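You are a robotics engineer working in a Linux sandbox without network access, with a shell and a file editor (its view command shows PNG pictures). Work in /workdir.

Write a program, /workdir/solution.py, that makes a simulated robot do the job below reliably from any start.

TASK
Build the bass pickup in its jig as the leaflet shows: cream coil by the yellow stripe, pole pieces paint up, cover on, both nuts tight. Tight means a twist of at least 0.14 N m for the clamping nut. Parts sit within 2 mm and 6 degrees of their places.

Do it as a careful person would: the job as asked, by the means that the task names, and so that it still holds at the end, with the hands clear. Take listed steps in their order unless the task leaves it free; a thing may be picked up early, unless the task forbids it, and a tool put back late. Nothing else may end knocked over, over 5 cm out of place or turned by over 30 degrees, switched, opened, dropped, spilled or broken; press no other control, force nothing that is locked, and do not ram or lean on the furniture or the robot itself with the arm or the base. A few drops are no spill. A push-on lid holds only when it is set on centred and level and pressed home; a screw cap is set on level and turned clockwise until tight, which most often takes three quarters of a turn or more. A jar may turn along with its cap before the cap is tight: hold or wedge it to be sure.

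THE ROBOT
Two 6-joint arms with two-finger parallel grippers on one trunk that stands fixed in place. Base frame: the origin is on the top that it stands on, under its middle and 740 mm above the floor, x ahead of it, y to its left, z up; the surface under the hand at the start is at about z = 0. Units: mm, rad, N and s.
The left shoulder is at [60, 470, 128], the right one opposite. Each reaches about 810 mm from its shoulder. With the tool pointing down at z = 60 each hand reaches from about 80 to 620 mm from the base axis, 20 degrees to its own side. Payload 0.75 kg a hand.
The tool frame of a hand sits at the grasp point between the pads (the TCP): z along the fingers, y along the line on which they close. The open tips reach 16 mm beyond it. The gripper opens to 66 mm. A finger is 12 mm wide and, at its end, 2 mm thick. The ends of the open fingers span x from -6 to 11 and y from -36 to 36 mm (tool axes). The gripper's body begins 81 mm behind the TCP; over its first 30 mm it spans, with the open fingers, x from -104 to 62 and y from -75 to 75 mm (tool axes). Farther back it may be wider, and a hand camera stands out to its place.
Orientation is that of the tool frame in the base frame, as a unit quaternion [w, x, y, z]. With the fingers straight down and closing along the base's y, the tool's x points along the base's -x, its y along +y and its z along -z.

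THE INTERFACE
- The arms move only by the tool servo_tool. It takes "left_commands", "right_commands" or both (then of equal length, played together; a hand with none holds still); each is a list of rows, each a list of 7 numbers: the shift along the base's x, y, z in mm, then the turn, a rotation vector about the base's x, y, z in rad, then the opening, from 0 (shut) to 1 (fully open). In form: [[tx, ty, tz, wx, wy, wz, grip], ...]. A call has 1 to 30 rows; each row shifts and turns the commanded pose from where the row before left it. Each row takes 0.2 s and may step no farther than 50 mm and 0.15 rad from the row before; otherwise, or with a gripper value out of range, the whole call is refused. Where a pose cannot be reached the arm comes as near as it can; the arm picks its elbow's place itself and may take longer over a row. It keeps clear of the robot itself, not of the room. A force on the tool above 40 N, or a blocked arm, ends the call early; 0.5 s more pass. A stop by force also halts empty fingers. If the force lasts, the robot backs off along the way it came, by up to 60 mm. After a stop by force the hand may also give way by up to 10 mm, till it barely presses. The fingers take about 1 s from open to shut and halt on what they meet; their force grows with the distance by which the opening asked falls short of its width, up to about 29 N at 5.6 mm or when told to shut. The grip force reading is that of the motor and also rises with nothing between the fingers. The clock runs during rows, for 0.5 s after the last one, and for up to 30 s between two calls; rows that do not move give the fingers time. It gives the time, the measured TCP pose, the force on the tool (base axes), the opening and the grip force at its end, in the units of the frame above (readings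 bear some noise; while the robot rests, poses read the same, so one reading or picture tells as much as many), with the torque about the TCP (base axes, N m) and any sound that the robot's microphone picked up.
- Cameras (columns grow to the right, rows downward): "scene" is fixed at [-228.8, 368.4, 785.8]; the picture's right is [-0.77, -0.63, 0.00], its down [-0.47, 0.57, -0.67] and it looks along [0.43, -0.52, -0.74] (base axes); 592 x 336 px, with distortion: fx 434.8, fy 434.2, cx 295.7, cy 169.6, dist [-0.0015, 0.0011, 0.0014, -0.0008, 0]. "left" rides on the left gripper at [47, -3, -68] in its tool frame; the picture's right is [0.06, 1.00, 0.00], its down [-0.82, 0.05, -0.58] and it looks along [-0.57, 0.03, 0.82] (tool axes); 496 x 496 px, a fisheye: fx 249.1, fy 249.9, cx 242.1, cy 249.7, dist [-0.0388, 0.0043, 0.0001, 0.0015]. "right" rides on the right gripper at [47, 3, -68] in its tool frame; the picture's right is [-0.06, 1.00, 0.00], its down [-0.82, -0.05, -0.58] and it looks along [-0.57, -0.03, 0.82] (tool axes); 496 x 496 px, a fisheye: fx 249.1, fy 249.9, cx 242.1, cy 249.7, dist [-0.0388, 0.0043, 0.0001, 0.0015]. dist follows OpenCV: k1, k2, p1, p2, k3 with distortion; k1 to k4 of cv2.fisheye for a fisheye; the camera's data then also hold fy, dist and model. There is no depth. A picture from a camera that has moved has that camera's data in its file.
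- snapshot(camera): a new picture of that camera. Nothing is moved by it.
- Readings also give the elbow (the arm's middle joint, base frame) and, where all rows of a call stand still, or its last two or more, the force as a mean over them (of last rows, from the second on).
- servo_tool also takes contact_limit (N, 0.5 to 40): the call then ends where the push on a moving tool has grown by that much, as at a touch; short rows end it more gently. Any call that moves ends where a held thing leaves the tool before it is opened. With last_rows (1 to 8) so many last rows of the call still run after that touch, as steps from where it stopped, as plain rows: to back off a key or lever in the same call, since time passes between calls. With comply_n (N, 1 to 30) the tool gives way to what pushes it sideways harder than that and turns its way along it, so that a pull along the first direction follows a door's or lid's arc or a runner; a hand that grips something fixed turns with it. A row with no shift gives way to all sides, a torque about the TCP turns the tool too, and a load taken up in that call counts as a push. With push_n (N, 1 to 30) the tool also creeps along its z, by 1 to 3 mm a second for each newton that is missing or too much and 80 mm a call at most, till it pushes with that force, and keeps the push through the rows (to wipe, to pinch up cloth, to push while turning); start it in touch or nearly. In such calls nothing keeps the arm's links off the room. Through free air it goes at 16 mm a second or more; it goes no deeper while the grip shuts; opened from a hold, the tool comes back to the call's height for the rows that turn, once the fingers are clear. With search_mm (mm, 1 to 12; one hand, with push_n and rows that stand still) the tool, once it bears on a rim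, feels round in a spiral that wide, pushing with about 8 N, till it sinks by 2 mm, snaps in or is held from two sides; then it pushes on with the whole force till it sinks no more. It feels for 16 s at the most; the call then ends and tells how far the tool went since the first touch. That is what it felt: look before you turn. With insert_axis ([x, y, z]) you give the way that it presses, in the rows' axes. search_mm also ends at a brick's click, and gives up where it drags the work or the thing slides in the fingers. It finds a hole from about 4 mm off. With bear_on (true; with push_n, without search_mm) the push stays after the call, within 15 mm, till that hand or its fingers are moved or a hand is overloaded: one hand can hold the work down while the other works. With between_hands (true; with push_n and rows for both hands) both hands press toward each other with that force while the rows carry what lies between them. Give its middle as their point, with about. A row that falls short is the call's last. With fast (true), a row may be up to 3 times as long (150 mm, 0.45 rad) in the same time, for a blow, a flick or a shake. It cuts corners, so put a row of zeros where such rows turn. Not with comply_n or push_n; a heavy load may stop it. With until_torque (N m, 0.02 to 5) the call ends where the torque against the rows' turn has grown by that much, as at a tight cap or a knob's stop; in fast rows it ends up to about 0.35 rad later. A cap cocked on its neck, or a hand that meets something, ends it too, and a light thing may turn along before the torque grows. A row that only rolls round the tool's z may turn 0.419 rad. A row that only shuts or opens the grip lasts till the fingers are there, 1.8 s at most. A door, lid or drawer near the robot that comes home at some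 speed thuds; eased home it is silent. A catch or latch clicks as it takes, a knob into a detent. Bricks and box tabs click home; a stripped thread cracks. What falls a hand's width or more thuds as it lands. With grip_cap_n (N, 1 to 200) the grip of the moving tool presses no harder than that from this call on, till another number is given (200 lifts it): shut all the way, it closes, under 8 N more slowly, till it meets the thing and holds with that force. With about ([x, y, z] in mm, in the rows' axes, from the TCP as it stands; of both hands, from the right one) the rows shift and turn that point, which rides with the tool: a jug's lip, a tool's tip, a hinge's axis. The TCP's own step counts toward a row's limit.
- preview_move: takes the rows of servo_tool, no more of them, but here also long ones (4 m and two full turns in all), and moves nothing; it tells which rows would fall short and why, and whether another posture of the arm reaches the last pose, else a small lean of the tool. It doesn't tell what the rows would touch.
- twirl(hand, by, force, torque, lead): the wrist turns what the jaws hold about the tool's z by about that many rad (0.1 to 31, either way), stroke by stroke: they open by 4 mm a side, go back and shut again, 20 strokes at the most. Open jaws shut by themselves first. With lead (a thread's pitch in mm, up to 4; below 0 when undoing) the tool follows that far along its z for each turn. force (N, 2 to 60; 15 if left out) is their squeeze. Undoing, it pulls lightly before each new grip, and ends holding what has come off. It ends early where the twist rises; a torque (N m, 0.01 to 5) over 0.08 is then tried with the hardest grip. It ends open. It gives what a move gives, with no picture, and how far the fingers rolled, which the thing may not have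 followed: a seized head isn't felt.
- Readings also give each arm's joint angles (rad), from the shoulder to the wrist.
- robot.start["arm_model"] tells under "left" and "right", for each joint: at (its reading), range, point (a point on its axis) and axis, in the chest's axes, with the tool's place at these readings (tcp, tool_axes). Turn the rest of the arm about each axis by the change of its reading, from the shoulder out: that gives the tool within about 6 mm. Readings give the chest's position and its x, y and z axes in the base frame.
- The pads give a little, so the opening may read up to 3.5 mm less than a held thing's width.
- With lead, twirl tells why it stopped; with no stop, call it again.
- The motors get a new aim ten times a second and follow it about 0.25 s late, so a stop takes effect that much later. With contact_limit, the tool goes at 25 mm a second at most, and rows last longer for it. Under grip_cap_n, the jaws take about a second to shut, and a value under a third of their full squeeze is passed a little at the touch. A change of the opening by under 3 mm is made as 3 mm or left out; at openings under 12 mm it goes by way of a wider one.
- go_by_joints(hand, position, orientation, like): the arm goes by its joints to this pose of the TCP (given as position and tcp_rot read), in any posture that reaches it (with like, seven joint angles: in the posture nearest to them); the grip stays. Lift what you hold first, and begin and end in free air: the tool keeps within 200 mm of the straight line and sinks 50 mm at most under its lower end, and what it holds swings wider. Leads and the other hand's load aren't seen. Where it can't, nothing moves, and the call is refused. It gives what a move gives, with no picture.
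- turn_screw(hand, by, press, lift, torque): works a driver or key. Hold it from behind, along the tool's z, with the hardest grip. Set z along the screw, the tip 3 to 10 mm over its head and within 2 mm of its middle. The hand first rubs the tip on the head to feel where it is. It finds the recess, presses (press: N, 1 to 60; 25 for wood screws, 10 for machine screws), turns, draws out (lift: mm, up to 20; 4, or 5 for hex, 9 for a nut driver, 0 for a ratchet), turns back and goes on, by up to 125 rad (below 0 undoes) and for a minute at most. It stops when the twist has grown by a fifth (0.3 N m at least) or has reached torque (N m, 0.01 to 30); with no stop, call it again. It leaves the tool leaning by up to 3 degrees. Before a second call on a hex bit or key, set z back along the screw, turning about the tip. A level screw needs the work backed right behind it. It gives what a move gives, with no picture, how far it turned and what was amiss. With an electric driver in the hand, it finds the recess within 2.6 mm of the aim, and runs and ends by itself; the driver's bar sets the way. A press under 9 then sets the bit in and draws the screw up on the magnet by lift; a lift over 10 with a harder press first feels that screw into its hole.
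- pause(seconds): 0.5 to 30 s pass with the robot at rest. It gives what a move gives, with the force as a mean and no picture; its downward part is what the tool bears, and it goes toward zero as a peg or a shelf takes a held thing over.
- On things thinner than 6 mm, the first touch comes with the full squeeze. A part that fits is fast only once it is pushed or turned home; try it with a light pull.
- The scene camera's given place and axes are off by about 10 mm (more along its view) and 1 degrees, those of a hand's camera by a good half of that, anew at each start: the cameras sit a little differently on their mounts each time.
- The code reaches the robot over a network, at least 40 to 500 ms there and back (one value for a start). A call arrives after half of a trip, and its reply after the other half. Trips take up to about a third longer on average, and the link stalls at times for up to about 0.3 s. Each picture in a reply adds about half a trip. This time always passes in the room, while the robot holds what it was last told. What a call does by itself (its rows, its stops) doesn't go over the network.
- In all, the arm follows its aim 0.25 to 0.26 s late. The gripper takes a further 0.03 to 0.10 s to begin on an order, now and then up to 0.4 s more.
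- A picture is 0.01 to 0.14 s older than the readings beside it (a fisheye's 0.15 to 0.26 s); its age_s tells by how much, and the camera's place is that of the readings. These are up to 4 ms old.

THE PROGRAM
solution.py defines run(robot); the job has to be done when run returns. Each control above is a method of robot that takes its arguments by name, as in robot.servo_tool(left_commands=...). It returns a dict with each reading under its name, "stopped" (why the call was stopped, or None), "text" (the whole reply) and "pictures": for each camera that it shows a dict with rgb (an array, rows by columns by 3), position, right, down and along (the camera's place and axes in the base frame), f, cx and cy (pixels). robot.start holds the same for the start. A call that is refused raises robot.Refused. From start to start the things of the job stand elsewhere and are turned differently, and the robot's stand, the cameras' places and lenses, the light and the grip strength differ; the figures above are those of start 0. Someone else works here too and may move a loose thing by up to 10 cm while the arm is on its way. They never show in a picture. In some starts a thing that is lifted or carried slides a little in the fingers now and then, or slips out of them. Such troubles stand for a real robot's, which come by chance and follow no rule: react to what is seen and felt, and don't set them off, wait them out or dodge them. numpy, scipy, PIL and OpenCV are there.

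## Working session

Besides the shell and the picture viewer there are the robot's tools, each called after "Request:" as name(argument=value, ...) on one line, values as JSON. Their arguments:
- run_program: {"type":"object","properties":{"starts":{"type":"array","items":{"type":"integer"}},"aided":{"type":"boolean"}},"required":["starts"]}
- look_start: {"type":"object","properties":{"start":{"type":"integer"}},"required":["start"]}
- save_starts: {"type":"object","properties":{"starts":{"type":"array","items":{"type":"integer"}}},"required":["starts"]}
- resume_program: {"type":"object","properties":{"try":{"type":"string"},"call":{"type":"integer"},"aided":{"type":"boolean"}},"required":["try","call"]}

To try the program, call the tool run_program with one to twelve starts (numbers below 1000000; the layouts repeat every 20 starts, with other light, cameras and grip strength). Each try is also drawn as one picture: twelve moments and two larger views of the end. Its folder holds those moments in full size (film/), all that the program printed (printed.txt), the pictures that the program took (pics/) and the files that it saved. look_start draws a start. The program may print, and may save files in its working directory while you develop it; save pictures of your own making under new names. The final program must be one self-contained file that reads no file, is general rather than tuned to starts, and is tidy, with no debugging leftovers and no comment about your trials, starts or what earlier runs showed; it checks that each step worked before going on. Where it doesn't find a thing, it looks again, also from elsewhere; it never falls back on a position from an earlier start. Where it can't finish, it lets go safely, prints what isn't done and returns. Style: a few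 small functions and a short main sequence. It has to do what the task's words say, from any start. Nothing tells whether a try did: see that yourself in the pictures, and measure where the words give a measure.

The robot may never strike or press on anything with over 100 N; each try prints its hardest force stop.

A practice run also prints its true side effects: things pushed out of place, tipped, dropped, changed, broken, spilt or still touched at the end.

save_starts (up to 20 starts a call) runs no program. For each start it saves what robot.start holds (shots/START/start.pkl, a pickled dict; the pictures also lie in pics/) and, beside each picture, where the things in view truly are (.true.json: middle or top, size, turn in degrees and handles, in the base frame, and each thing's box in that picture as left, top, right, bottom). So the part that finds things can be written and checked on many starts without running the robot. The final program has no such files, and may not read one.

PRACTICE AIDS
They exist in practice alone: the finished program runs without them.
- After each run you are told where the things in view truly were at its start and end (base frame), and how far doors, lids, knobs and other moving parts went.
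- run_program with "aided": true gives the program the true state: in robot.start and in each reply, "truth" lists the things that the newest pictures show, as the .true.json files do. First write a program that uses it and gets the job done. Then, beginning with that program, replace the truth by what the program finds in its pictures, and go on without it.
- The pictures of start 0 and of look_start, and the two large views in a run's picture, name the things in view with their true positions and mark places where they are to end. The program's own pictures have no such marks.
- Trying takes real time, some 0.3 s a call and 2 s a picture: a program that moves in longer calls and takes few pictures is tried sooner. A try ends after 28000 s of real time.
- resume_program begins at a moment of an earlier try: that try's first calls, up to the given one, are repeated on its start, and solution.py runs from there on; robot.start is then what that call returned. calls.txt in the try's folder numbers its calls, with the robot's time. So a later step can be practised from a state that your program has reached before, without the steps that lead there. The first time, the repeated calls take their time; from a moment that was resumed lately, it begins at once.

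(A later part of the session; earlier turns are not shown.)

```bash
cd /workdir; cat src/f_bench.py; cat src/b_arm.py
```

```text
# ------------------------------------------------------- the bench as a whole

SURVEY = [(200, 380, 190, 0), (160, 230, 190, -100), (170, 230, 190, 170), (190, 230, 190, 0), (190, 60, 190, 0)]
FAR_SURVEY = [(330, 130, 170, 20), (350, 300, 170, -20)]
SLANTS = (0, 40, -40, 80, -80, 20, -20)  # how the cameras are turned for one search after another (degrees)
HUBS = [(200, 220), (100, 220), (0, 220), (240, 300)]  # roomy places for rolling the wrist
JIG_VIEWS = [(30, 110, 0, 0), (60, 110, -90, 0), (20, 110, -45, 15), (20, 110, 80, -15), (30, 120, 20, -20)]


class Bench:
    """Both arms and what is known of the things on the table."""

    def __init__(self, robot):
        self.robot, self.arms = robot, [Arm(robot, hand) for hand in ("left", "right")]
        self.bodies, self.ground, self.things, self.jig = robot_bodies(self.arms), Ground(), [], None
        self.working, self.goal = self.arms[0], self.arms[0].tool  # the arm in use, and where it was last sent
        self.mishaps = []  # the goals with which this step has gone wrong
        self.verdicts = {}  # what the robot has said of postures near the arms' feet
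        self.studs = {}  # for the y in the jig of each stud with a loose nut: the arm that put it on, and where that arm found it

    def look(self, arm):
        return View(arm, self.robot.snapshot(camera=arm.hand)["pictures"][arm.hand])

    def margins(self, T, width, things=()):
        """The gripper's distance at T from the table and each obstacle, in units of the least that feels safe."""
        points = gripper_points(width)
        safe, points = 2 + 0.1 * (16 - points[:, 2]), apply(T, points)
        near = [(thing.shape, thing.pose) for thing in things if np.linalg.norm(thing.pose[:3, 3] - T[:3, 3]) < 300]
        gaps = [points[:, 2], self.ground.room(points)] + [shape.distance(apply(inv(place), points))
                                                           for shape, place in self.bodies + near]
        return (np.array(gaps) / safe).min(1)

    def lowest(self, arm, T):
        """The height of the lowest point of the gripper and its load."""
        load = [] if arm.held is None else [apply(arm.load, arm.held.shape.corners)]
        return apply(T, np.vstack([gripper_points(arm.opening)] + load))[:, 2].min()

    def above(self, arm, T, extra=0):
        """T, raised till the gripper and its load pass over everything on the table."""
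        floor = max([STUD_TOP] + [thing.top for thing in self.things if thing is not arm.held]) + 14 + extra
        return shift(z=max(floor - self.lowest(arm, T), 0)) @ T

    def over(self, arm, q, extra=0):
        """The posture straight above q that clears everything; at the end of the arm's reach, the one swung up from the shoulder."""
        T = self.above(arm, arm.true_pose(q), extra)
        raised = arm.solve(T, q)
        return arm.swung(q, T[2, 3] + 5) if raised is None else raised

    def open_to(self, arm, q):
        """Whether the robot lets the arm come down into a posture from above."""
        if q is None or q[2] < FOLDED:
            return q is not None
        key = arm.hand, *q.round(2)
        if key not in self.verdicts:
            high = self.over(arm, q, 25)
            self.verdicts[key] = not any(arm.barred([*np.linspace(arm.q, high, 8, endpoint=False), *np.linspace(high, q, 5)])[-5:])
        return self.verdicts[key]

    def rise(self, arm):
        goal = self.over(arm, arm.q)
        arm.go(arm.line(arm.q, goal) or [goal], rest=4)

    def routes(self, arm, goal):
        """Ways to the goal posture as lists of postures: up, across and down, the low and direct ones first."""
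        for extra in (0, 25, 60):
            over = [self.over(arm, q, extra) for q in (arm.q, goal)]
            yield [*over, goal]
            for x, y in HUBS:
                hub = arm.posture(shift(x, arm.side * y, max(arm.true_pose(q)[2, 3] for q in over)) @ DOWN)
                if hub is not None:
                    yield [over[0], *(np.where(arm.clockwise, q, hub) for q in over), over[1], goal]

    def travel(self, arm, T):
        """Take the tool, and what it holds, to T by a way that keeps clear of everything."""
        self.goal, goal, best = T, arm.posture(T), (0.3, None)
        for route in self.routes(arm, goal) if goal is not None else ():
            legs = [arm.line(a, b) for a, b in zip([arm.q] + route, route)]
            if any(leg is None for leg in legs):
                continue
            across = [arm.true_pose(q) for leg in legs[1:-1] for q in leg][:-1]
            room = min([min(self.margins(P, arm.opening)[1:].min(), 4 - (self.above(arm, P) - P)[2, 3] / 2) for P in across],
                       default=4)
            if room > best[0] and any(arm.barred([q for leg in legs for q in leg])):
                room = 0.31
            best = max(best, (room, legs), key=lambda option: option[0])
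            if room > 2:
                break
        if best[1] is None:
            raise Trouble("no clear way leads to a pose")
        for leg in best[1]:
            if np.abs(leg[-1] - arm.q).max() > 0.012:
                arm.go(leg, rest=1)

    def park(self, arm):
        self.travel(arm, shift(230, arm.side * 400, 220) @ DOWN)

    def use(self, arm):
        """Make this arm ready for work, and get the other one out of its way."""
        self.working, other = arm, self.arms[1 - self.arms.index(arm)]
        if other.side * other.tool[1, 3] < 380 or other.tool[2, 3] < 190:
            self.park(other)
        arm.anchor()

    def nearest(self, point):
        return min(self.arms, key=lambda arm: np.linalg.norm(point - arm.points[0]))

    def safe(self, arm, T):
        return self.margins(T, arm.opening, self.things).min() > 1.5 and arm.posture(T) is not None

    def views(self, arm, poses):
        """Pictures from as many of the tool poses as can be reached safely."""
        self.use(arm)
        views = []
        for T in poses:
            if self.safe(arm, T):
                self.travel(arm, T)
                arm.send([], rest=3)
                views.append(self.look(arm))
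        return views

    def survey(self, arm, stations, twist=0):
        return self.views(arm, [shift(x, arm.side * y, z) @ turn(Z, arm.side * angle + twist) @ DOWN for x, y, z, angle in stations])

    def take_stock(self, views, middle=np.zeros(3), radius=np.inf):
        """Replace what is known of the loose things round a point with what these views show."""
        def away(thing):
            return np.linalg.norm((thing.middle - middle)[:2])

        masks, before = {view: colour_masks(view) for view in views}, self.things
        self.things = [thing for thing in before if thing.done or away(thing) > radius]
        for kind in ("rack", "plate", "cover", "cream", "black"):
            if not any(thing.kind == kind for thing in self.things):
                self.things += spot_flat(views, masks, kind, self.ground, self.things, before)
        flat = [thing for thing in self.things if thing.name not in ROUND]
        for thing in flat:
            thing.done |= thing.name == "rack"
        self.ground.add(views, masks, flat)
        for kind in COUNTS:
            known = [thing.pose for thing in self.things if thing.kind == kind]
            self.things += [thing for thing in spot_small(views, masks, kind, self.ground, flat, known) if away(thing) < radius + 80]

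    def inspect(self, point, radius):
        """Look at a place from all sides, as close by as is safe, and take stock there."""
        arm = self.nearest(point)
        arm.opening, poses = FULL_OPENING, []
        for angle in (-80, 0, 80, 160):
            options = []
            for share in (0, 0.2, 0.4, 0.6):
                x, y = point[:2] + share * ([230, arm.side * 230] - point[:2])
                away = [x, y] - arm.points[0, :2]
                options.append(shift(x, y, 75 + 0.4 * radius + 60 * share) @ turn(Z, heading(away)) @ shift(-10)
                               @ turn(Y, -np.clip((np.linalg.norm(away) - 480) / 4, 0, 30)) @ turn(Z, angle) @ DOWN)
            poses += [T for T in options if self.safe(arm, T)][:1]
        if poses:
            self.take_stock(self.views(arm, poses), point, radius)

    def search(self, twist):
        """Look over the whole table again."""
        self.take_stock([view for arm in self.arms for view in self.survey(arm, SURVEY + FAR_SURVEY, twist)])

    def find_jig(self, views):
        """The sights of the jig in these views, to which more are added till it is beyond doubt."""
        for twist in SLANTS:
            views += [view for arm in self.arms if twist for view in self.survey(arm, SURVEY, twist)]
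            sights = agreeing(sight_jig(views))
            if len(sights) > 1 and max(sight.fit.score for sight in sights) > 0.76:
                return sights
        raise Trouble("the jig is nowhere to be seen")

    def view_jig(self, arm, sights):
        """Pictures of the jig from close by."""
        best = max(sights, key=lambda sight: (sight.view.arm is arm, sight.fit.count))
        self.jig = Thing("jig", levelled(best.view.camera @ best.fit.pose, 0))
        x, y = self.jig.pose[:2, 3]
        return self.views(arm, [shift(x, y + arm.side * side, z) @ turn(Z, arm.side * angle) @ turn(Y, -lean) @ DOWN
                                for side, z, angle, lean in JIG_VIEWS])

    def tune(self, views, sights):
        """Calibrate the arms on the sights, and place the views anew."""
        calibrate(self.arms, self.jig, sights)
        for view in views:
            view.update()

    def explore(self):
        """Find the jig, calibrate both arms on it and take stock of the parts."""
        for arm in self.arms:
            arm.anchor()
            arm.move(shift(230, *arm.tool[1:3, 3]) @ DOWN)
        views, fingers = [], []
        for arm in self.arms:
            views += self.survey(arm, SURVEY)
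            fingers.append(max((sight_fingers(view) for view in views[-3:]), key=lambda sight: sight.fit.count))
            arm.errors[7:] = between(np.eye(4), inv(arm.nominal_mount @ fingers[-1].fit.pose))
        sights = self.find_jig(views)
        close = [view for arm in self.arms[::-1] for view in self.view_jig(arm, sights)]
        views, sights = views + close, fingers + agreeing(sights + sight_jig(close))
        self.tune(views, sights)
        self.ground.add(views, {view: colour_masks(view) for view in views}, [self.jig])
        views += [view for arm in self.arms for view in self.survey(arm, FAR_SURVEY)]
        self.tune(views, sights + [sight for view in views for sight in sight_level_things(view)])
        self.jig.done, self.things = True, [self.jig]
        self.take_stock(views)
        for plate in [thing for thing in self.things if thing.name == "plate"]:
            self.things.append(Thing("stand", levelled(plate.pose, 0)))
            self.things[-1].done = True


# ---------------------------------------------------------------------- arms


JOINTS = [0, 1, 3, 4, 5, 6]
SHOULDER, WRIST = np.eye(6)[1], np.array([0, 0, 0, 1, 1, 0])
FULL_OPENING = 66.0
FOLDED = 2.25  # the elbow's angle from which on the hand may come closer to the arm's foot than the robot allows
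ROW_GRID = np.repeat([0.1, np.radians(0.01)], 3)  # the robot rounds a row's numbers to these
# How far (degrees) a joint's command has to lead it to move it backward or forward.
SLACK = np.radians([[-0.12, -0.17, -0.70, -0.10, -0.25, -0.10], [0.12, 0.60, -0.10, 0.10, 0.20, 0.10]])
SHOULDER_SLACK_PER_MM, SLACK_RANGE = np.radians([-0.005, -0.0015]), np.radians([0.3, 0.5, 0.5, 0.3, 0.3, 0.3])


class Trouble(Exception):
    """A step did not work out."""


SETBACKS = Trouble, ValueError  # the latter comes from a fit that has broken down


class Arm:
    """One arm: its kinematics, their calibration, and moves that allow for the joints' friction."""

    def __init__(self, robot, hand):
        self.robot, self.hand = robot, hand
        model, chest = robot.start["arm_model"][hand], np.array(robot.start["chest position"])
        self.axes = unit(np.array(model["axis"])[JOINTS])
        self.points = np.array(model["point"])[JOINTS] + chest
        self.zero, self.range = np.array(model["at"])[JOINTS], np.array(model["range"])[JOINTS]
        self.flange = axes_pose(model["tool_axes"], model["tcp"] + chest)
        self.side = np.sign(self.points[0, 1])
        self.clockwise = np.eye(6)[5] * np.sign(self.axes[5] @ self.flange[:3, 2])
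        self.errors = np.zeros(13)  # six joint offsets, the shoulder's sag, the camera's mount
        self.slack = SLACK.copy()
        self.opening, self.held = FULL_OPENING, None
        self.load = self.taken = self.source = None  # the held thing's pose: in the fingers now, when taken, and on the table
        self.read(robot.start)
        self.command = self.chain(self.q)[0]
        self.nominal_mount = inv(self.command) @ camera_pose(robot.start["pictures"][hand])

    def chain(self, q):
        """The tool pose, its Jacobian and the joints' places at these joint angles."""
        T, axes, points = np.eye(4), [], []
        for axis, point, angle in zip(self.axes, self.points, q - self.zero):
            axes.append(T[:3, :3] @ axis)
            points.append(apply(T, point))
            rotation = cv2.Rodrigues(axis * angle)[0]
            T = T @ pose(rotation, point - rotation @ point)
        T = T @ self.flange
        return T, np.vstack([np.cross(axes, T[:3, 3] - points).T, np.transpose(axes)]), np.array(points)

    def reach(self, q):
        return np.linalg.norm(self.chain(q)[2][4, :2] - self.points[0, :2])

    def true_pose(self, q, errors=None):
        errors = self.errors if errors is None else errors
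        sag = SHOULDER * errors[6] * (self.reach(q) - 450) / 200
        return self.chain(q + errors[:6] + sag)[0]

    def mount(self, errors=None):
        return motion((self.errors if errors is None else errors)[7:]) @ self.nominal_mount

    @property
    def tool(self):
        return self.true_pose(self.q)

    @property
    def roll(self):
        return self.q @ self.clockwise

    def solve(self, T, q):
        """The joint readings, near q, that truly put the tool at T; None if there are none."""
        for _ in range(25):
            miss = between(self.true_pose(q), T)
            if np.abs(miss * [1, 1, 1, 200, 200, 200]).max() < 0.02:
                inside = (q > self.range[:, 0] + 0.08) & (q < self.range[:, 1] - 0.08)
                return q if inside.all() and q[2] > 0.3 and q[4] > 0.25 else None
            step = np.linalg.lstsq(self.chain(q + self.errors[:6])[1], miss, rcond=None)[0]
            q = q + step * min(1, 0.5 / np.abs(step).max())
        return None

    def nearby(self, T):
        """The joint readings for a pose close by."""
        q = self.solve(T, self.q)
        if q is None:
            raise Trouble("a pose is out of reach")
        return q

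    def swung(self, q, z):
        """The posture q with the shoulder alone turned to put the tool at the height z."""
        return q + SHOULDER * (z - self.true_pose(q)[2, 3]) / self.chain(q)[1][2, 1]

    def posture(self, T):
        """The joint readings of the usual elbow-up posture for T, or None."""
        wrist = apply(T, [0, 0, -200]) - self.points[0]
        bearing = np.arctan2(wrist[1], wrist[0])
        now = self.chain(self.zero)[2][4] - self.points[0]
        q = np.array([self.zero[0] + self.axes[0, 2] * (bearing - np.arctan2(now[1], now[0])), 0.4, 1.3, 0, 1.4, 0])
        roll = between(self.chain(q)[0], T)[3:] @ self.chain(q)[1][3:, 5]
        for q[5] in (roll, roll - np.sign(roll) * 2 * np.pi):
            found = self.solve(T, q.copy())
            if found is not None:
                return found
        return None

    def barred(self, path):
        """For postures along a path, up to its last, whether the robot would stop short of them to keep clear of itself."""
        if max(q[2] for q in path) > FOLDED:
            poses = [self.command] + [self.chain(q)[0] for q in path[::-1 - len(path) // 30][::-1]]
            rows = [[*between(a, b).tolist(), self.opening / FULL_OPENING] for a, b in zip(poses, poses[1:])]
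            with contextlib.suppress(self.robot.Refused):
                text = self.robot.preview_move(**{self.hand + "_commands": rows})["text"]
                return [str(row + 1) in re.findall(r"\d+", text.partition("(")[0]) for row in range(len(rows))]
        return [False]

    def read(self, reply):
        """Take the joint angles that agree best with a reply's joint and pose readings."""
        hand = self.hand
        seen = pose(Rotation.from_quat(np.roll(reply[hand + "_tcp_rot"], -1)).as_matrix(), reply[hand + "_position"])
        q = np.array(reply[hand + "_joint angles"])[JOINTS]
        T, J, _ = self.chain(q)
        weight = 1 / np.array([0.1] * 3 + [0.001] * 3)
        self.q = q + np.linalg.lstsq(np.vstack([J * weight[:, None], np.eye(6) / 0.0007]),
                                     np.r_[between(T, seen) * weight, np.zeros(6)], rcond=None)[0]
        self.width, self.reply = reply[hand + "_gripper_width"], reply

    def gap(self):
        """How far each joint's command leads it."""
        T, J, _ = self.chain(self.q)
        gap = np.linalg.solve(J, between(T, self.command))
        return gap + np.linalg.solve(J, between(self.chain(self.q + gap)[0], self.command))

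    def leads(self, q):
        leads = self.slack.copy()
        leads[:, 1] += SHOULDER_SLACK_PER_MM * self.reach(q)
        return leads

    def anchor(self):
        """Set the robot's commanded pose to a known one that holds the arm where it is, if the robot agrees."""
        T = self.chain(self.q + self.leads(self.q).mean(0))[0]
        place, quaternion = T[:3, 3].round(1), np.roll(Rotation.from_matrix(T[:3, :3]).as_quat(), 1)
        with contextlib.suppress(self.robot.Refused):
            self.read(self.robot.go_by_joints(hand=self.hand, position=place.tolist(), orientation=quaternion.tolist(),
                                              like=list(self.reply[self.hand + "_joint angles"])))
            self.command = pose(T[:3, :3], place)

    def send(self, commands, rest=2, **options):
        """Play commanded joint angles as rows. Gives why the robot stopped early, or None."""
        rows, grip = [], self.opening / FULL_OPENING
        for q in commands:
            T = self.chain(q)[0]
            step = between(self.command, T)
            count = int(np.ceil(max(np.linalg.norm(step[:3]) / 45, np.linalg.norm(step[3:]) / 0.14, 1e-6)))
            for left in range(count, 0, -1):
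                step = np.round(between(self.command, T) / left / ROW_GRID) * ROW_GRID
                rows.append([*step.tolist(), grip])
                self.command = displaced(self.command, step)
        rows += [[0.0] * 6 + [grip]] * rest
        for first in range(0, len(rows), 30):
            self.read(self.robot.servo_tool(**{self.hand + "_commands": rows[first:first + 30]}, **options))
            short = [key for key in self.reply if "out of reach" in key]
            if self.reply["stopped"] or short:
                why = self.reply["stopped"] or short[0]
                log("STOP", self.hand, self.tool[:3, 3], self.reply["stopped"] or [line for line in self.reply["text"].split("\n") if "reach" in line])
                self.command = self.chain(self.q)[0]
                self.anchor()
                return why
        return None

    def follow(self, path, rest=2, **options):
        """Move through joint angles, each joint led by as much as its friction takes."""
        q, gap, commands = self.q, self.gap(), []
        for goal in path:
            back, forward = self.leads(goal)
            lead = back + (forward - back) * np.clip(0.5 + (goal - q) / np.radians(0.3), 0, 1)
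            if np.abs(lead - gap).max() > np.radians(0.3):
                commands.append(q + 0.85 * lead + 0.15 * gap)
            commands.append(goal + lead)
            q, gap = goal, lead
        return self.send(commands, rest, **options)

    def settle(self, T, within=0.3, tries=6):
        """Bring the tool to T through free air, learning the leads as it goes. Gives the miss (mm)."""
        for _ in range(tries):
            goal, miss = self.nearby(T), between(self.tool, T)
            if np.linalg.norm(miss[:3]) < within and np.linalg.norm(miss[3:]) < within * 0.02:
                break
            share = np.clip(0.5 + (goal - self.q) / np.radians(0.3), 0, 1)
            why = self.follow([goal], rest=3)
            if why is None:
                learned = self.slack + 0.3 * np.array([1 - share, share]) * np.clip(goal - self.q, -0.01, 0.01)
                self.slack = np.clip(learned, SLACK - SLACK_RANGE, SLACK + SLACK_RANGE)
            elif "out of reach" not in why:
                raise Trouble(why)
        return np.linalg.norm(between(self.tool, T)[:3])

    def go(self, path, rest):
        """Follow a path to its end."""
        why = "a pose is out of reach" if path is None else self.follow(path, rest)
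        if why:
            raise Trouble(why)

    def move(self, T, rest=2):
        """Go straight to a pose close by."""
        self.go(self.line(self.q, self.nearby(T)), rest)

    def set_jaws(self, opening):
        self.opening = opening
        self.send([], rest=1)
        self.send([], rest=2)

    def line(self, start, end):
        """Joint angles along the tool's straight line from one posture to another, or None."""
        a, b = self.true_pose(start)[:3, 3], self.true_pose(end)[:3, 3]
        count = int(max(np.linalg.norm(b - a) / 30, np.abs(end - start).max() / 0.13)) + 1
        path = []
        for share in np.linspace(0, 1, count + 1)[1:]:
            q = start + share * (end - start)
            path.append(self.solve(pose(self.true_pose(q)[:3, :3], a + share * (b - a)), q))
            if path[-1] is None:
                return None
        return path
```

```bash
cd /workdir; cat harness.py dev_main.py res.sh chaos_main.py | head -220; ls runs/105_start114/; ls runs/105_start114/pics | grep png | sed -n 25,70p | tr '\n' ' '
```

```text
import sys,time,pickle,os,copy; sys.path.insert(0,'/workdir')
import lib
from lib import *
np.set_printoptions(precision=2,suppress=True,linewidth=200)
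USUAL={'taken','time','stopped','text','pictures','truth','chest position','chest axes'}
class Proxy:
    def __init__(s,robot,n=0): s.robot=robot; s.start=robot.start; s.Refused=robot.Refused; s.n=n; s.truth=None; s.last=None
    def __getattr__(s,name):
        f=getattr(s.robot,name)
        def call(**k):
            r=f(**k); s.n+=1; s.truth=r.get('truth',s.truth)
            for key in r:
                if name!='preview_move' and key not in USUAL and not key.startswith(('left_','right_')) and 'joints allow' not in key and 'so far' not in key: log('ODD',s.n,key,str(r[key])[:150])
            if name=='snapshot': s.last=r
            if name=='preview_move' and 'every' not in r['text']: log('PREVIEW',r['text'][:200])
            return r
        return call
def checkpoint(b,name):
    r=b.robot; b.robot=None
    for a in b.arms: a.robot=None
    pickle.dump((b,r.n),open(f'ck_{name}.pkl','wb')); b.robot=r
    for a in b.arms: a.robot=r
    log('checkpoint',name,'call',r.n)
def restore(robot,path):
    b,n=pickle.load(open('/workdir/runs/'+path,'rb')); b.robot=Proxy(robot,n)
    for a in b.arms: a.robot=b.robot
    for a in b.arms: a.clockwise=np.eye(6)[5]*np.sign(a.axes[5]@a.flange[:3,2])
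    for t in b.things: t.shape=SHAPES[t.name]
    b.verdicts=getattr(b,"verdicts",{})
    return b
def describe(b): print(' '.join(f"{t.kind}{'' if t.upright else '~'}{t.middle[:2].round().astype(int).tolist()}".replace(' ','') for t in b.things))
LOG=[]
def keep(b,arm,tag):
    r=b.robot.snapshot(camera=arm.hand); pic=r['pictures'][arm.hand]
    LOG.append(dict(tag=tag,hand=arm.hand,q=arm.q.copy(),width=arm.width,pic=pic,truth=r.get('truth'),errors=arm.errors.copy(),
        grip=arm.load,taken=getattr(arm,'taken',None),held=None if arm.held is None else b.things.index(arm.held),things=[(t.kind,t.pose.copy(),t.done) for t in b.things]))
    pickle.dump(LOG.pop(),open('log.pkl','ab')); keep.n+=1; LINES.append(''); open('log.txt','a').write(f'[{keep.n-1}] '); return View(arm,pic)
keep.n=0
def relive(b,e):
    a=b.arms[e['hand']=='right']; a.q=e['q']; a.width=e['width']; a.errors=e['errors']; a.load=e['grip']; a.taken=e.get('taken'); b.things=[]
    for k,T,d in e['things']: b.things.append(Thing(k,T)); b.things[-1].done=d
    b.jig=b.things[0]; a.held=None if e['held'] is None else b.things[e['held']]
    return a,View(a,e['pic'])
def six(T):
    d=between(np.eye(4),T); return np.r_[d[:3],np.degrees(d[3:])]
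def spy():
    def look(b,arm): return keep(b,arm,f'{b.robot.n}')
    Bench.look=look
def truth_line(T,kind=None):
    return ' '.join(f"{t['name'].replace(' ','_')}{np.round(t['centre']).astype(int).tolist()}t{round(t.get('tilt',0))}".replace(' ','') for t in T or [] if 'centre' in t and (kind is None or kind in t['name']))
def instrument():
    spy(); build,recover,explore,inspect,search=lib.build,lib.recover,Bench.explore,Bench.inspect,Bench.search
    def stock(b): log('STOCK',' '.join(f"{t.kind}{'' if t.upright else '~'}{t.middle.round().astype(int).tolist()}".replace(' ','') for t in b.things if not t.done))
    def b2(b,step):
        build(b,step); checkpoint(b,f"s{sum(t.done for t in b.things)-4}")
    def r2(b,step):
        checkpoint(b,f't{b.robot.n}'); recover(b,step)
    def e2(b): explore(b); stock(b); checkpoint(b,'explored')
    def i2(b,p,r): inspect(b,p,r); stock(b)
    def s2(b,t): search(b,t); stock(b)
    lib.build,lib.recover,Bench.explore,Bench.inspect,Bench.search=b2,r2,e2,i2,s2
import sys; sys.path.insert(0,'/workdir')
import harness, lib
harness.instrument()
def run(robot):
    lib.run(harness.Proxy(robot))
# sh res.sh CHECKPOINT LASTSTEP : go on from a checkpoint till so many parts are built in
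cat > /workdir/solution.py <<F
import sys; sys.path.insert(0,'/workdir')
import harness, lib
harness.instrument()
def run(robot):
    b=harness.restore(robot,'$1')
    if '/ck_s' in '$1': b.mishaps=[]
    elif not b.mishaps: b.mishaps=[b.working.tool]
    $3
    while lib.open_jobs(b) and sum(t.done for t in b.things)-3<$2 and len(b.mishaps)<8: lib.attempt(b,*lib.open_jobs(b)[0])
F
import sys; sys.path.insert(0,'/workdir')
import harness, lib, numpy as np
harness.instrument()
def run(robot):
    rng=np.random.default_rng(int(abs(robot.start['pictures']['scene']['position'][0])*1000)); follow=lib.Arm.follow
    def chaotic(arm,path,rest=2,**k):
        if arm.held is not None and sys._getframe(2).f_code.co_name=='travel' and rng.random()<0.075:
            n=rng.integers(len(path))+1
            if arm.true_pose(path[n-1])[2,3]>45:
                follow(arm,path[:n],0); lib.log('CHAOS',arm.held.kind,arm.tool[:3,3])
                arm.opening=min(arm.width+6,66); arm.send([],rest=1); arm.set_jaws(0); return 'chaos: dropped '+arm.held.kind
        return follow(arm,path,rest,**k)
    lib.Arm.follow=chaotic
    lib.run(harness.Proxy(robot))
calls.txt
film
film.png
pics
printed.txt
solution.py
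1003_left.png 1006_left.png 1015_left.png 1018_left.png 101_left.png 1022_left.png 1032_left.png 1035_left.png 1039_left.png 1050_left.png 1053_left.png 1057_left.png 1068_left.png 1071_left.png 1075_left.png 107_right.png 1084_left.png 1098_left.png 1101_left.png 1104_left.png 1107_left.png 1112_left.png 1116_left.png 1119_left.png 111_right.png 1122_left.png 1125_left.png 1128_left.png 1131_left.png 1138_right.png 1142_right.png 1145_right.png 1148_right.png 1151_right.png 1154_right.png 1157_right.png 1162_left.png 1165_left.png 1168_left.png 1180_left.png 1182_left.png 1192_left.png 1195_left.png 119_left.png 1201_left.png 1209_left.png 
```

```bash
cd /workdir; cat > tmp/mont.py <<'E'
import sys,glob,os,cv2,numpy as np
run,lo,hi=sys.argv[1],int(sys.argv[2]),int(sys.argv[3])
fs=sorted([(int(os.path.basename(f).split('_')[0]),f) for f in glob.glob(f'runs/{run}/pics/*.png')])
fs=[(n,f) for n,f in fs if lo<=n<=hi and 'scene' not in f][:12]
ims=[]
for n,f in fs:
    im=cv2.imread(f); cv2.putText(im,str(n),(5,25),0,0.9,(0,255,255),2); ims.append(im)
while len(ims)%4: ims.append(np.zeros_like(ims[0]))
cv2.imwrite('tmp/s.png',np.vstack([np.hstack(ims[i:i+4]) for i in range(0,len(ims),4)]))
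print([n for n,f in fs])
E
python tmp/mont.py 105_start114 150 235; sed -n 135,215p runs/105_start114/calls.txt | awk '{printf "%s:%s:%s ", $1,$2,substr($4,1,4)}'
```

```text
[153, 156, 160, 167, 170, 180, 183, 188, 203, 206, 211, 225]
135:232.8:prev 136:232.9:prev 137:233.8:go_b 138:236.0:serv 139:237.2:serv 140:238.2:serv 141:238.2:snap 142:240.1:serv 143:241.7:serv 144:241.8:snap 145:243.3:serv 146:244.8:serv 147:246.5:serv 148:247.5:serv 149:247.6:prev 150:249.0:serv 151:250.6:serv 152:251.6:serv 153:251.6:snap 154:253.9:serv 155:254.9:serv 156:255.0:snap 157:256.7:serv 158:258.3:serv 159:259.9:serv 160:259.9:snap 161:261.6:serv 162:263.0:serv 163:264.4:serv 164:266.0:serv 165:267.6:serv 166:269.2:serv 167:270.6:serv 168:273.4:serv 169:274.8:serv 170:276.3:serv 171:278.1:serv 172:279.7:serv 173:280.7:serv 174:280.8:snap 175:283.1:serv 176:284.1:serv 177:284.2:snap 178:285.9:serv 179:287.5:serv 180:289.1:serv 181:289.1:snap 182:290.6:serv 183:292.2:serv 184:293.8:serv 185:295.4:serv 186:296.8:serv 187:298.2:serv 188:300.9:serv 189:302.5:serv 190:304.1:serv 191:306.1:serv 192:307.7:serv 193:308.7:serv 194:308.8:snap 195:311.1:serv 196:312.1:serv 197:312.1:snap 198:313.9:serv 199:315.4:serv 200:317.0:serv 201:317.1:snap 202:318.8:serv 203:320.4:serv 204:322.0:serv 205:323.6:serv 206:324.9:serv 207:326.3:serv 208:327.7:serv 209:329.1:serv 210:330.7:serv 211:332.3:serv 212:334.2:serv 213:335.9:serv 214:336.8:serv 215:336.9:snap 
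```

View /workdir/tmp/s.png

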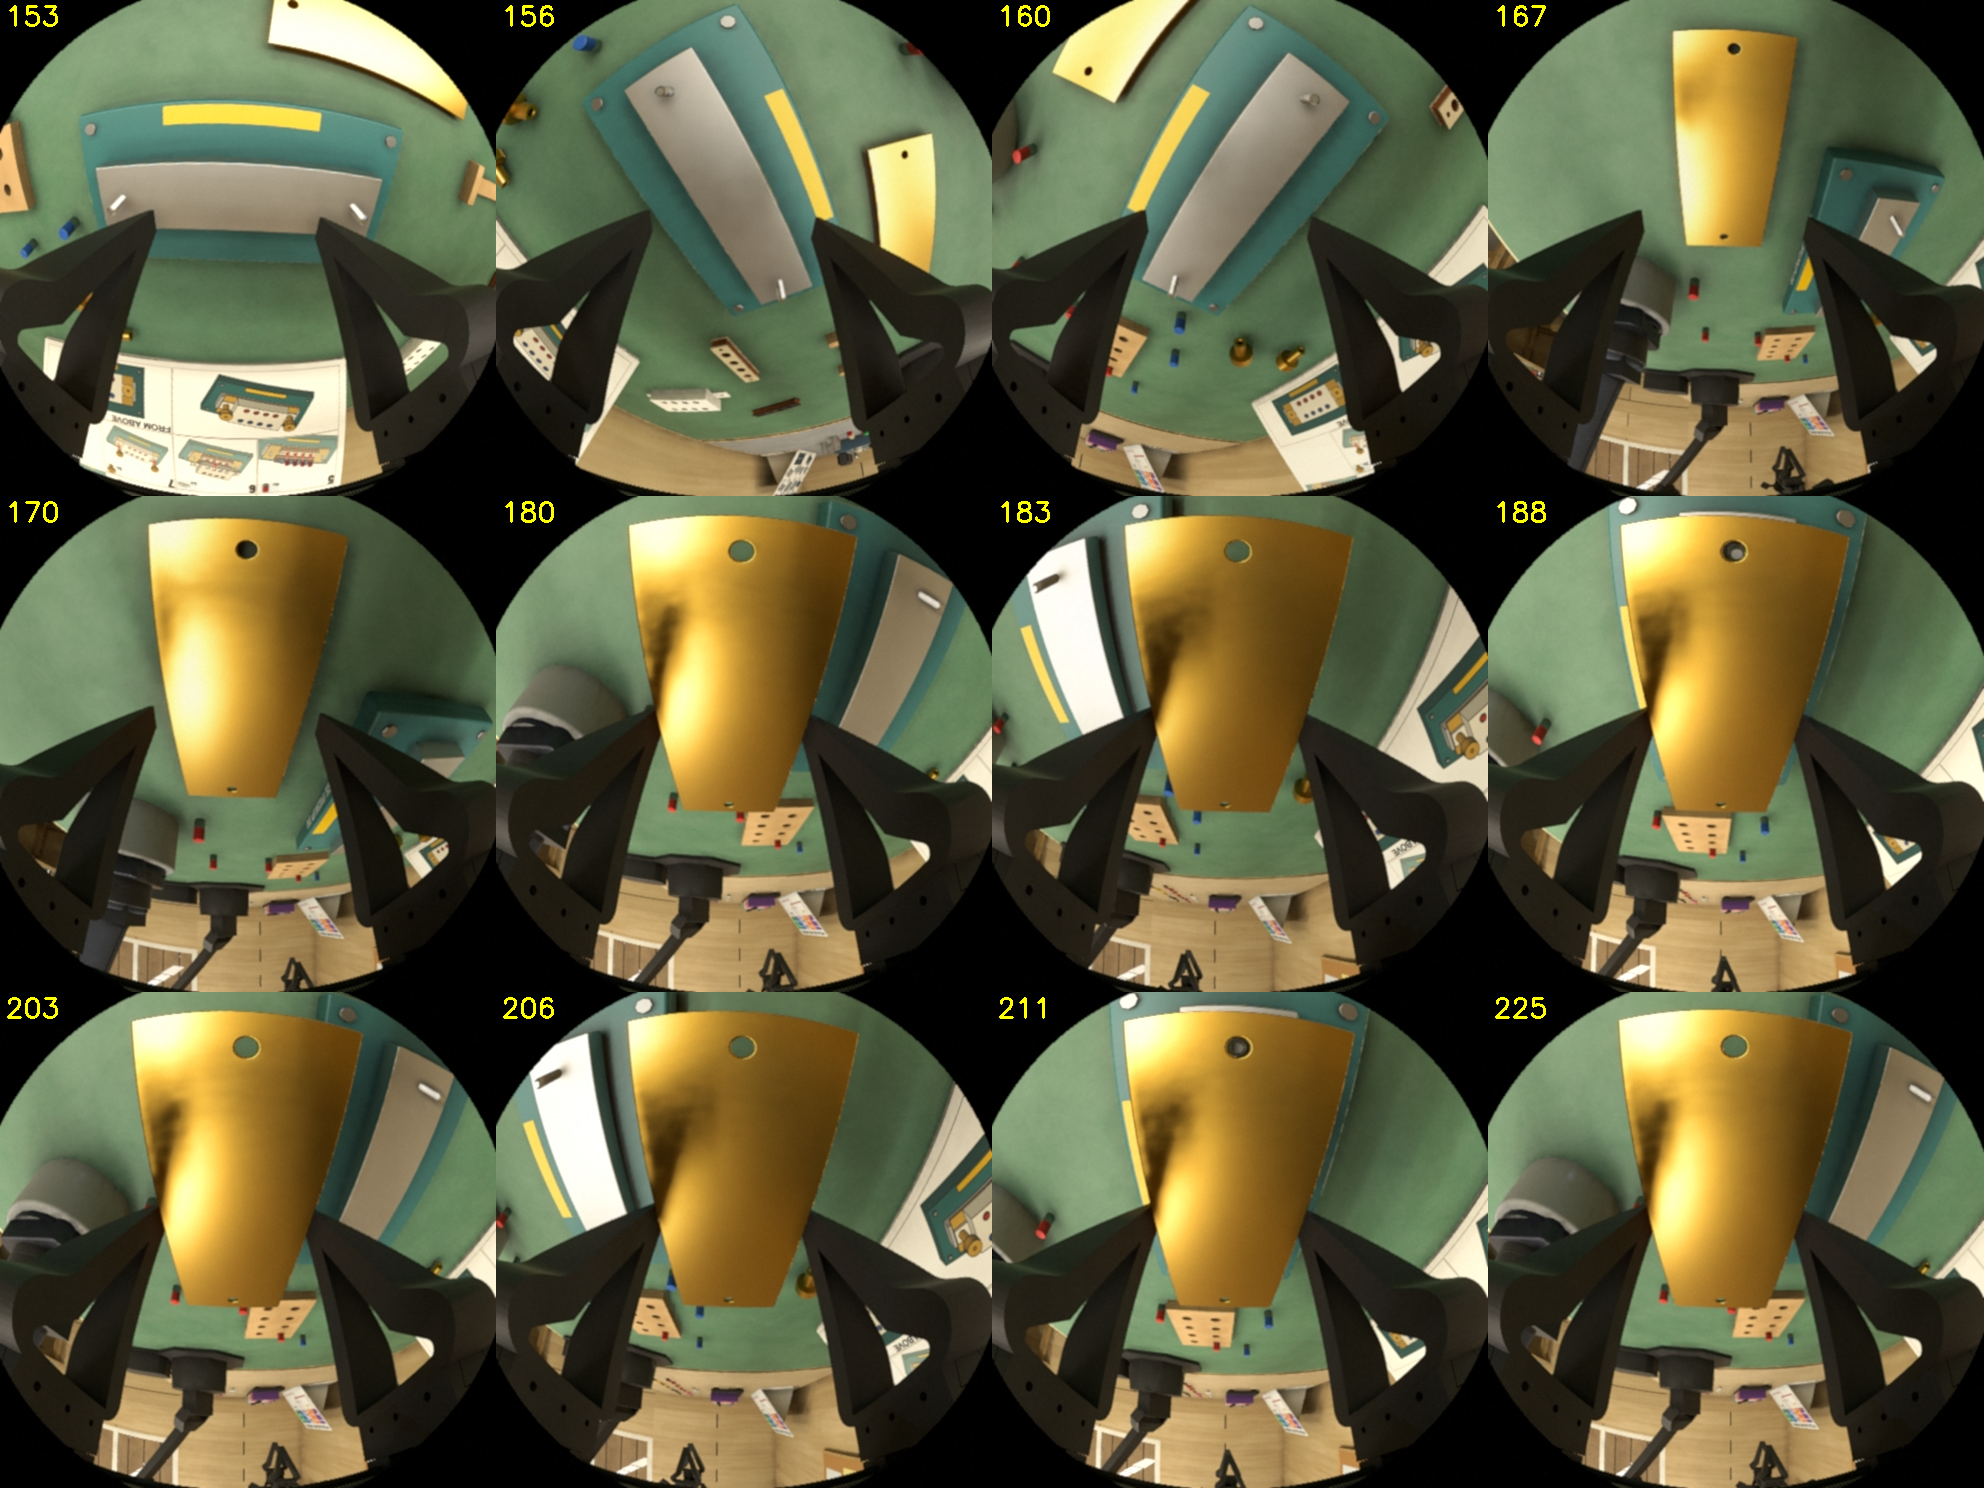

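```bash
cd /workdir; grep -l "fit a plate" runs/*/printed.txt | tr '\n' ' '; echo; grep -H "left the tool\|slipped" runs/*/printed.txt | grep -v "^runs/0[0-5]" | sed 's/printed.txt:Mishap on trying to//; s/: stopped.*//; s/runs.//' | sort -u | tr '\n' ';' | cut -c1-2500; echo; python tmp/mont.py 105_start115 150 260; grep -n "plate" src/c_shapes.py src/e_finding.py src/d_vision.py
```

```text
runs/065_start0/printed.txt runs/065_start3/printed.txt runs/065_start7/printed.txt runs/066_start7/printed.txt runs/068_start7/printed.txt runs/073_start15/printed.txt runs/073_start17/printed.txt runs/089_start21/printed.txt runs/089_start25/printed.txt runs/089_start28/printed.txt runs/089_start33/printed.txt runs/089_start35/printed.txt runs/091_start97/printed.txt runs/091_start98/printed.txt runs/091_start99/printed.txt runs/099_start1021/printed.txt runs/105_start114/printed.txt runs/105_start115/printed.txt 
064_start54/ fit a cream coil;064_start54/ fit a nut;064_start61/ fit a cream coil;064_start62/ fit a black coil;064_start62/ fit a nut;065_start0/ fit a plate;065_start3/ fit a black coil;065_start3/ fit a cream coil;065_start3/ fit a nut;065_start3/ fit a plate;066_start7/ fit a plate;068_start7/ fit a plate;068_start7/ fit a plate: the plate slipped out of the fingers;089_start22/ fit a black coil;089_start22/ fit a nut;089_start27/ fit a nut;089_start28/ fit a nut;089_start33/ fit a cream coil;089_start33/ fit a nut;090_start84/ fit a black coil;091_start97/ fit a black coil;091_start97/ fit a plate;099_start1021/ fit a plate;099_start1058/ fit a nut;099_start99/ fit a cream coil;101_start102/ fit a cream coil;105_start114/ fit a plate;105_start115/ fit a plate;

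[155, 160, 166, 172, 181, 184, 188, 195, 200, 204, 207, 211]
src/c_shapes.py:101:    shapes = {name: Shape() for name in ("jig", "rack", "stand", "plate", "coil", ON_EDGE, "cover", "pole", "nut")}
src/c_shapes.py:102:    jig, rack, stand, plate, coil, on_edge, cover, pole, nut = shapes.values()
src/c_shapes.py:109:    plate.block(28.4, 73, PLATE_TOP)
src/c_shapes.py:116:        plate.ring(0, end * STUD_Y, PLATE_TOP, 2.8)
src/c_shapes.py:122:            plate.ring(side * COIL_X, end * PIN_Y, 8.6, PIN_RADIUS, 6)
src/e_finding.py:7:REST_HEIGHT = {"jig": 0, "rack": 0, "plate": 14, "coil": 0, ON_EDGE: 0, "cover": 0}
src/e_finding.py:65:             "plate": (red > 0.14) & ((blue < -0.25) | (light > 0.6)) | clipped,
src/e_finding.py:126:    return [Sight(view, name, view.fit(SHAPES[name], sight.fit.pose, FREE, (2,))) for name in ("rack", "plate", "cover")
src/e_finding.py:381:    """The rack, the baseplate, a coil or the cover, however it lies: a list of one, or of none."""
```

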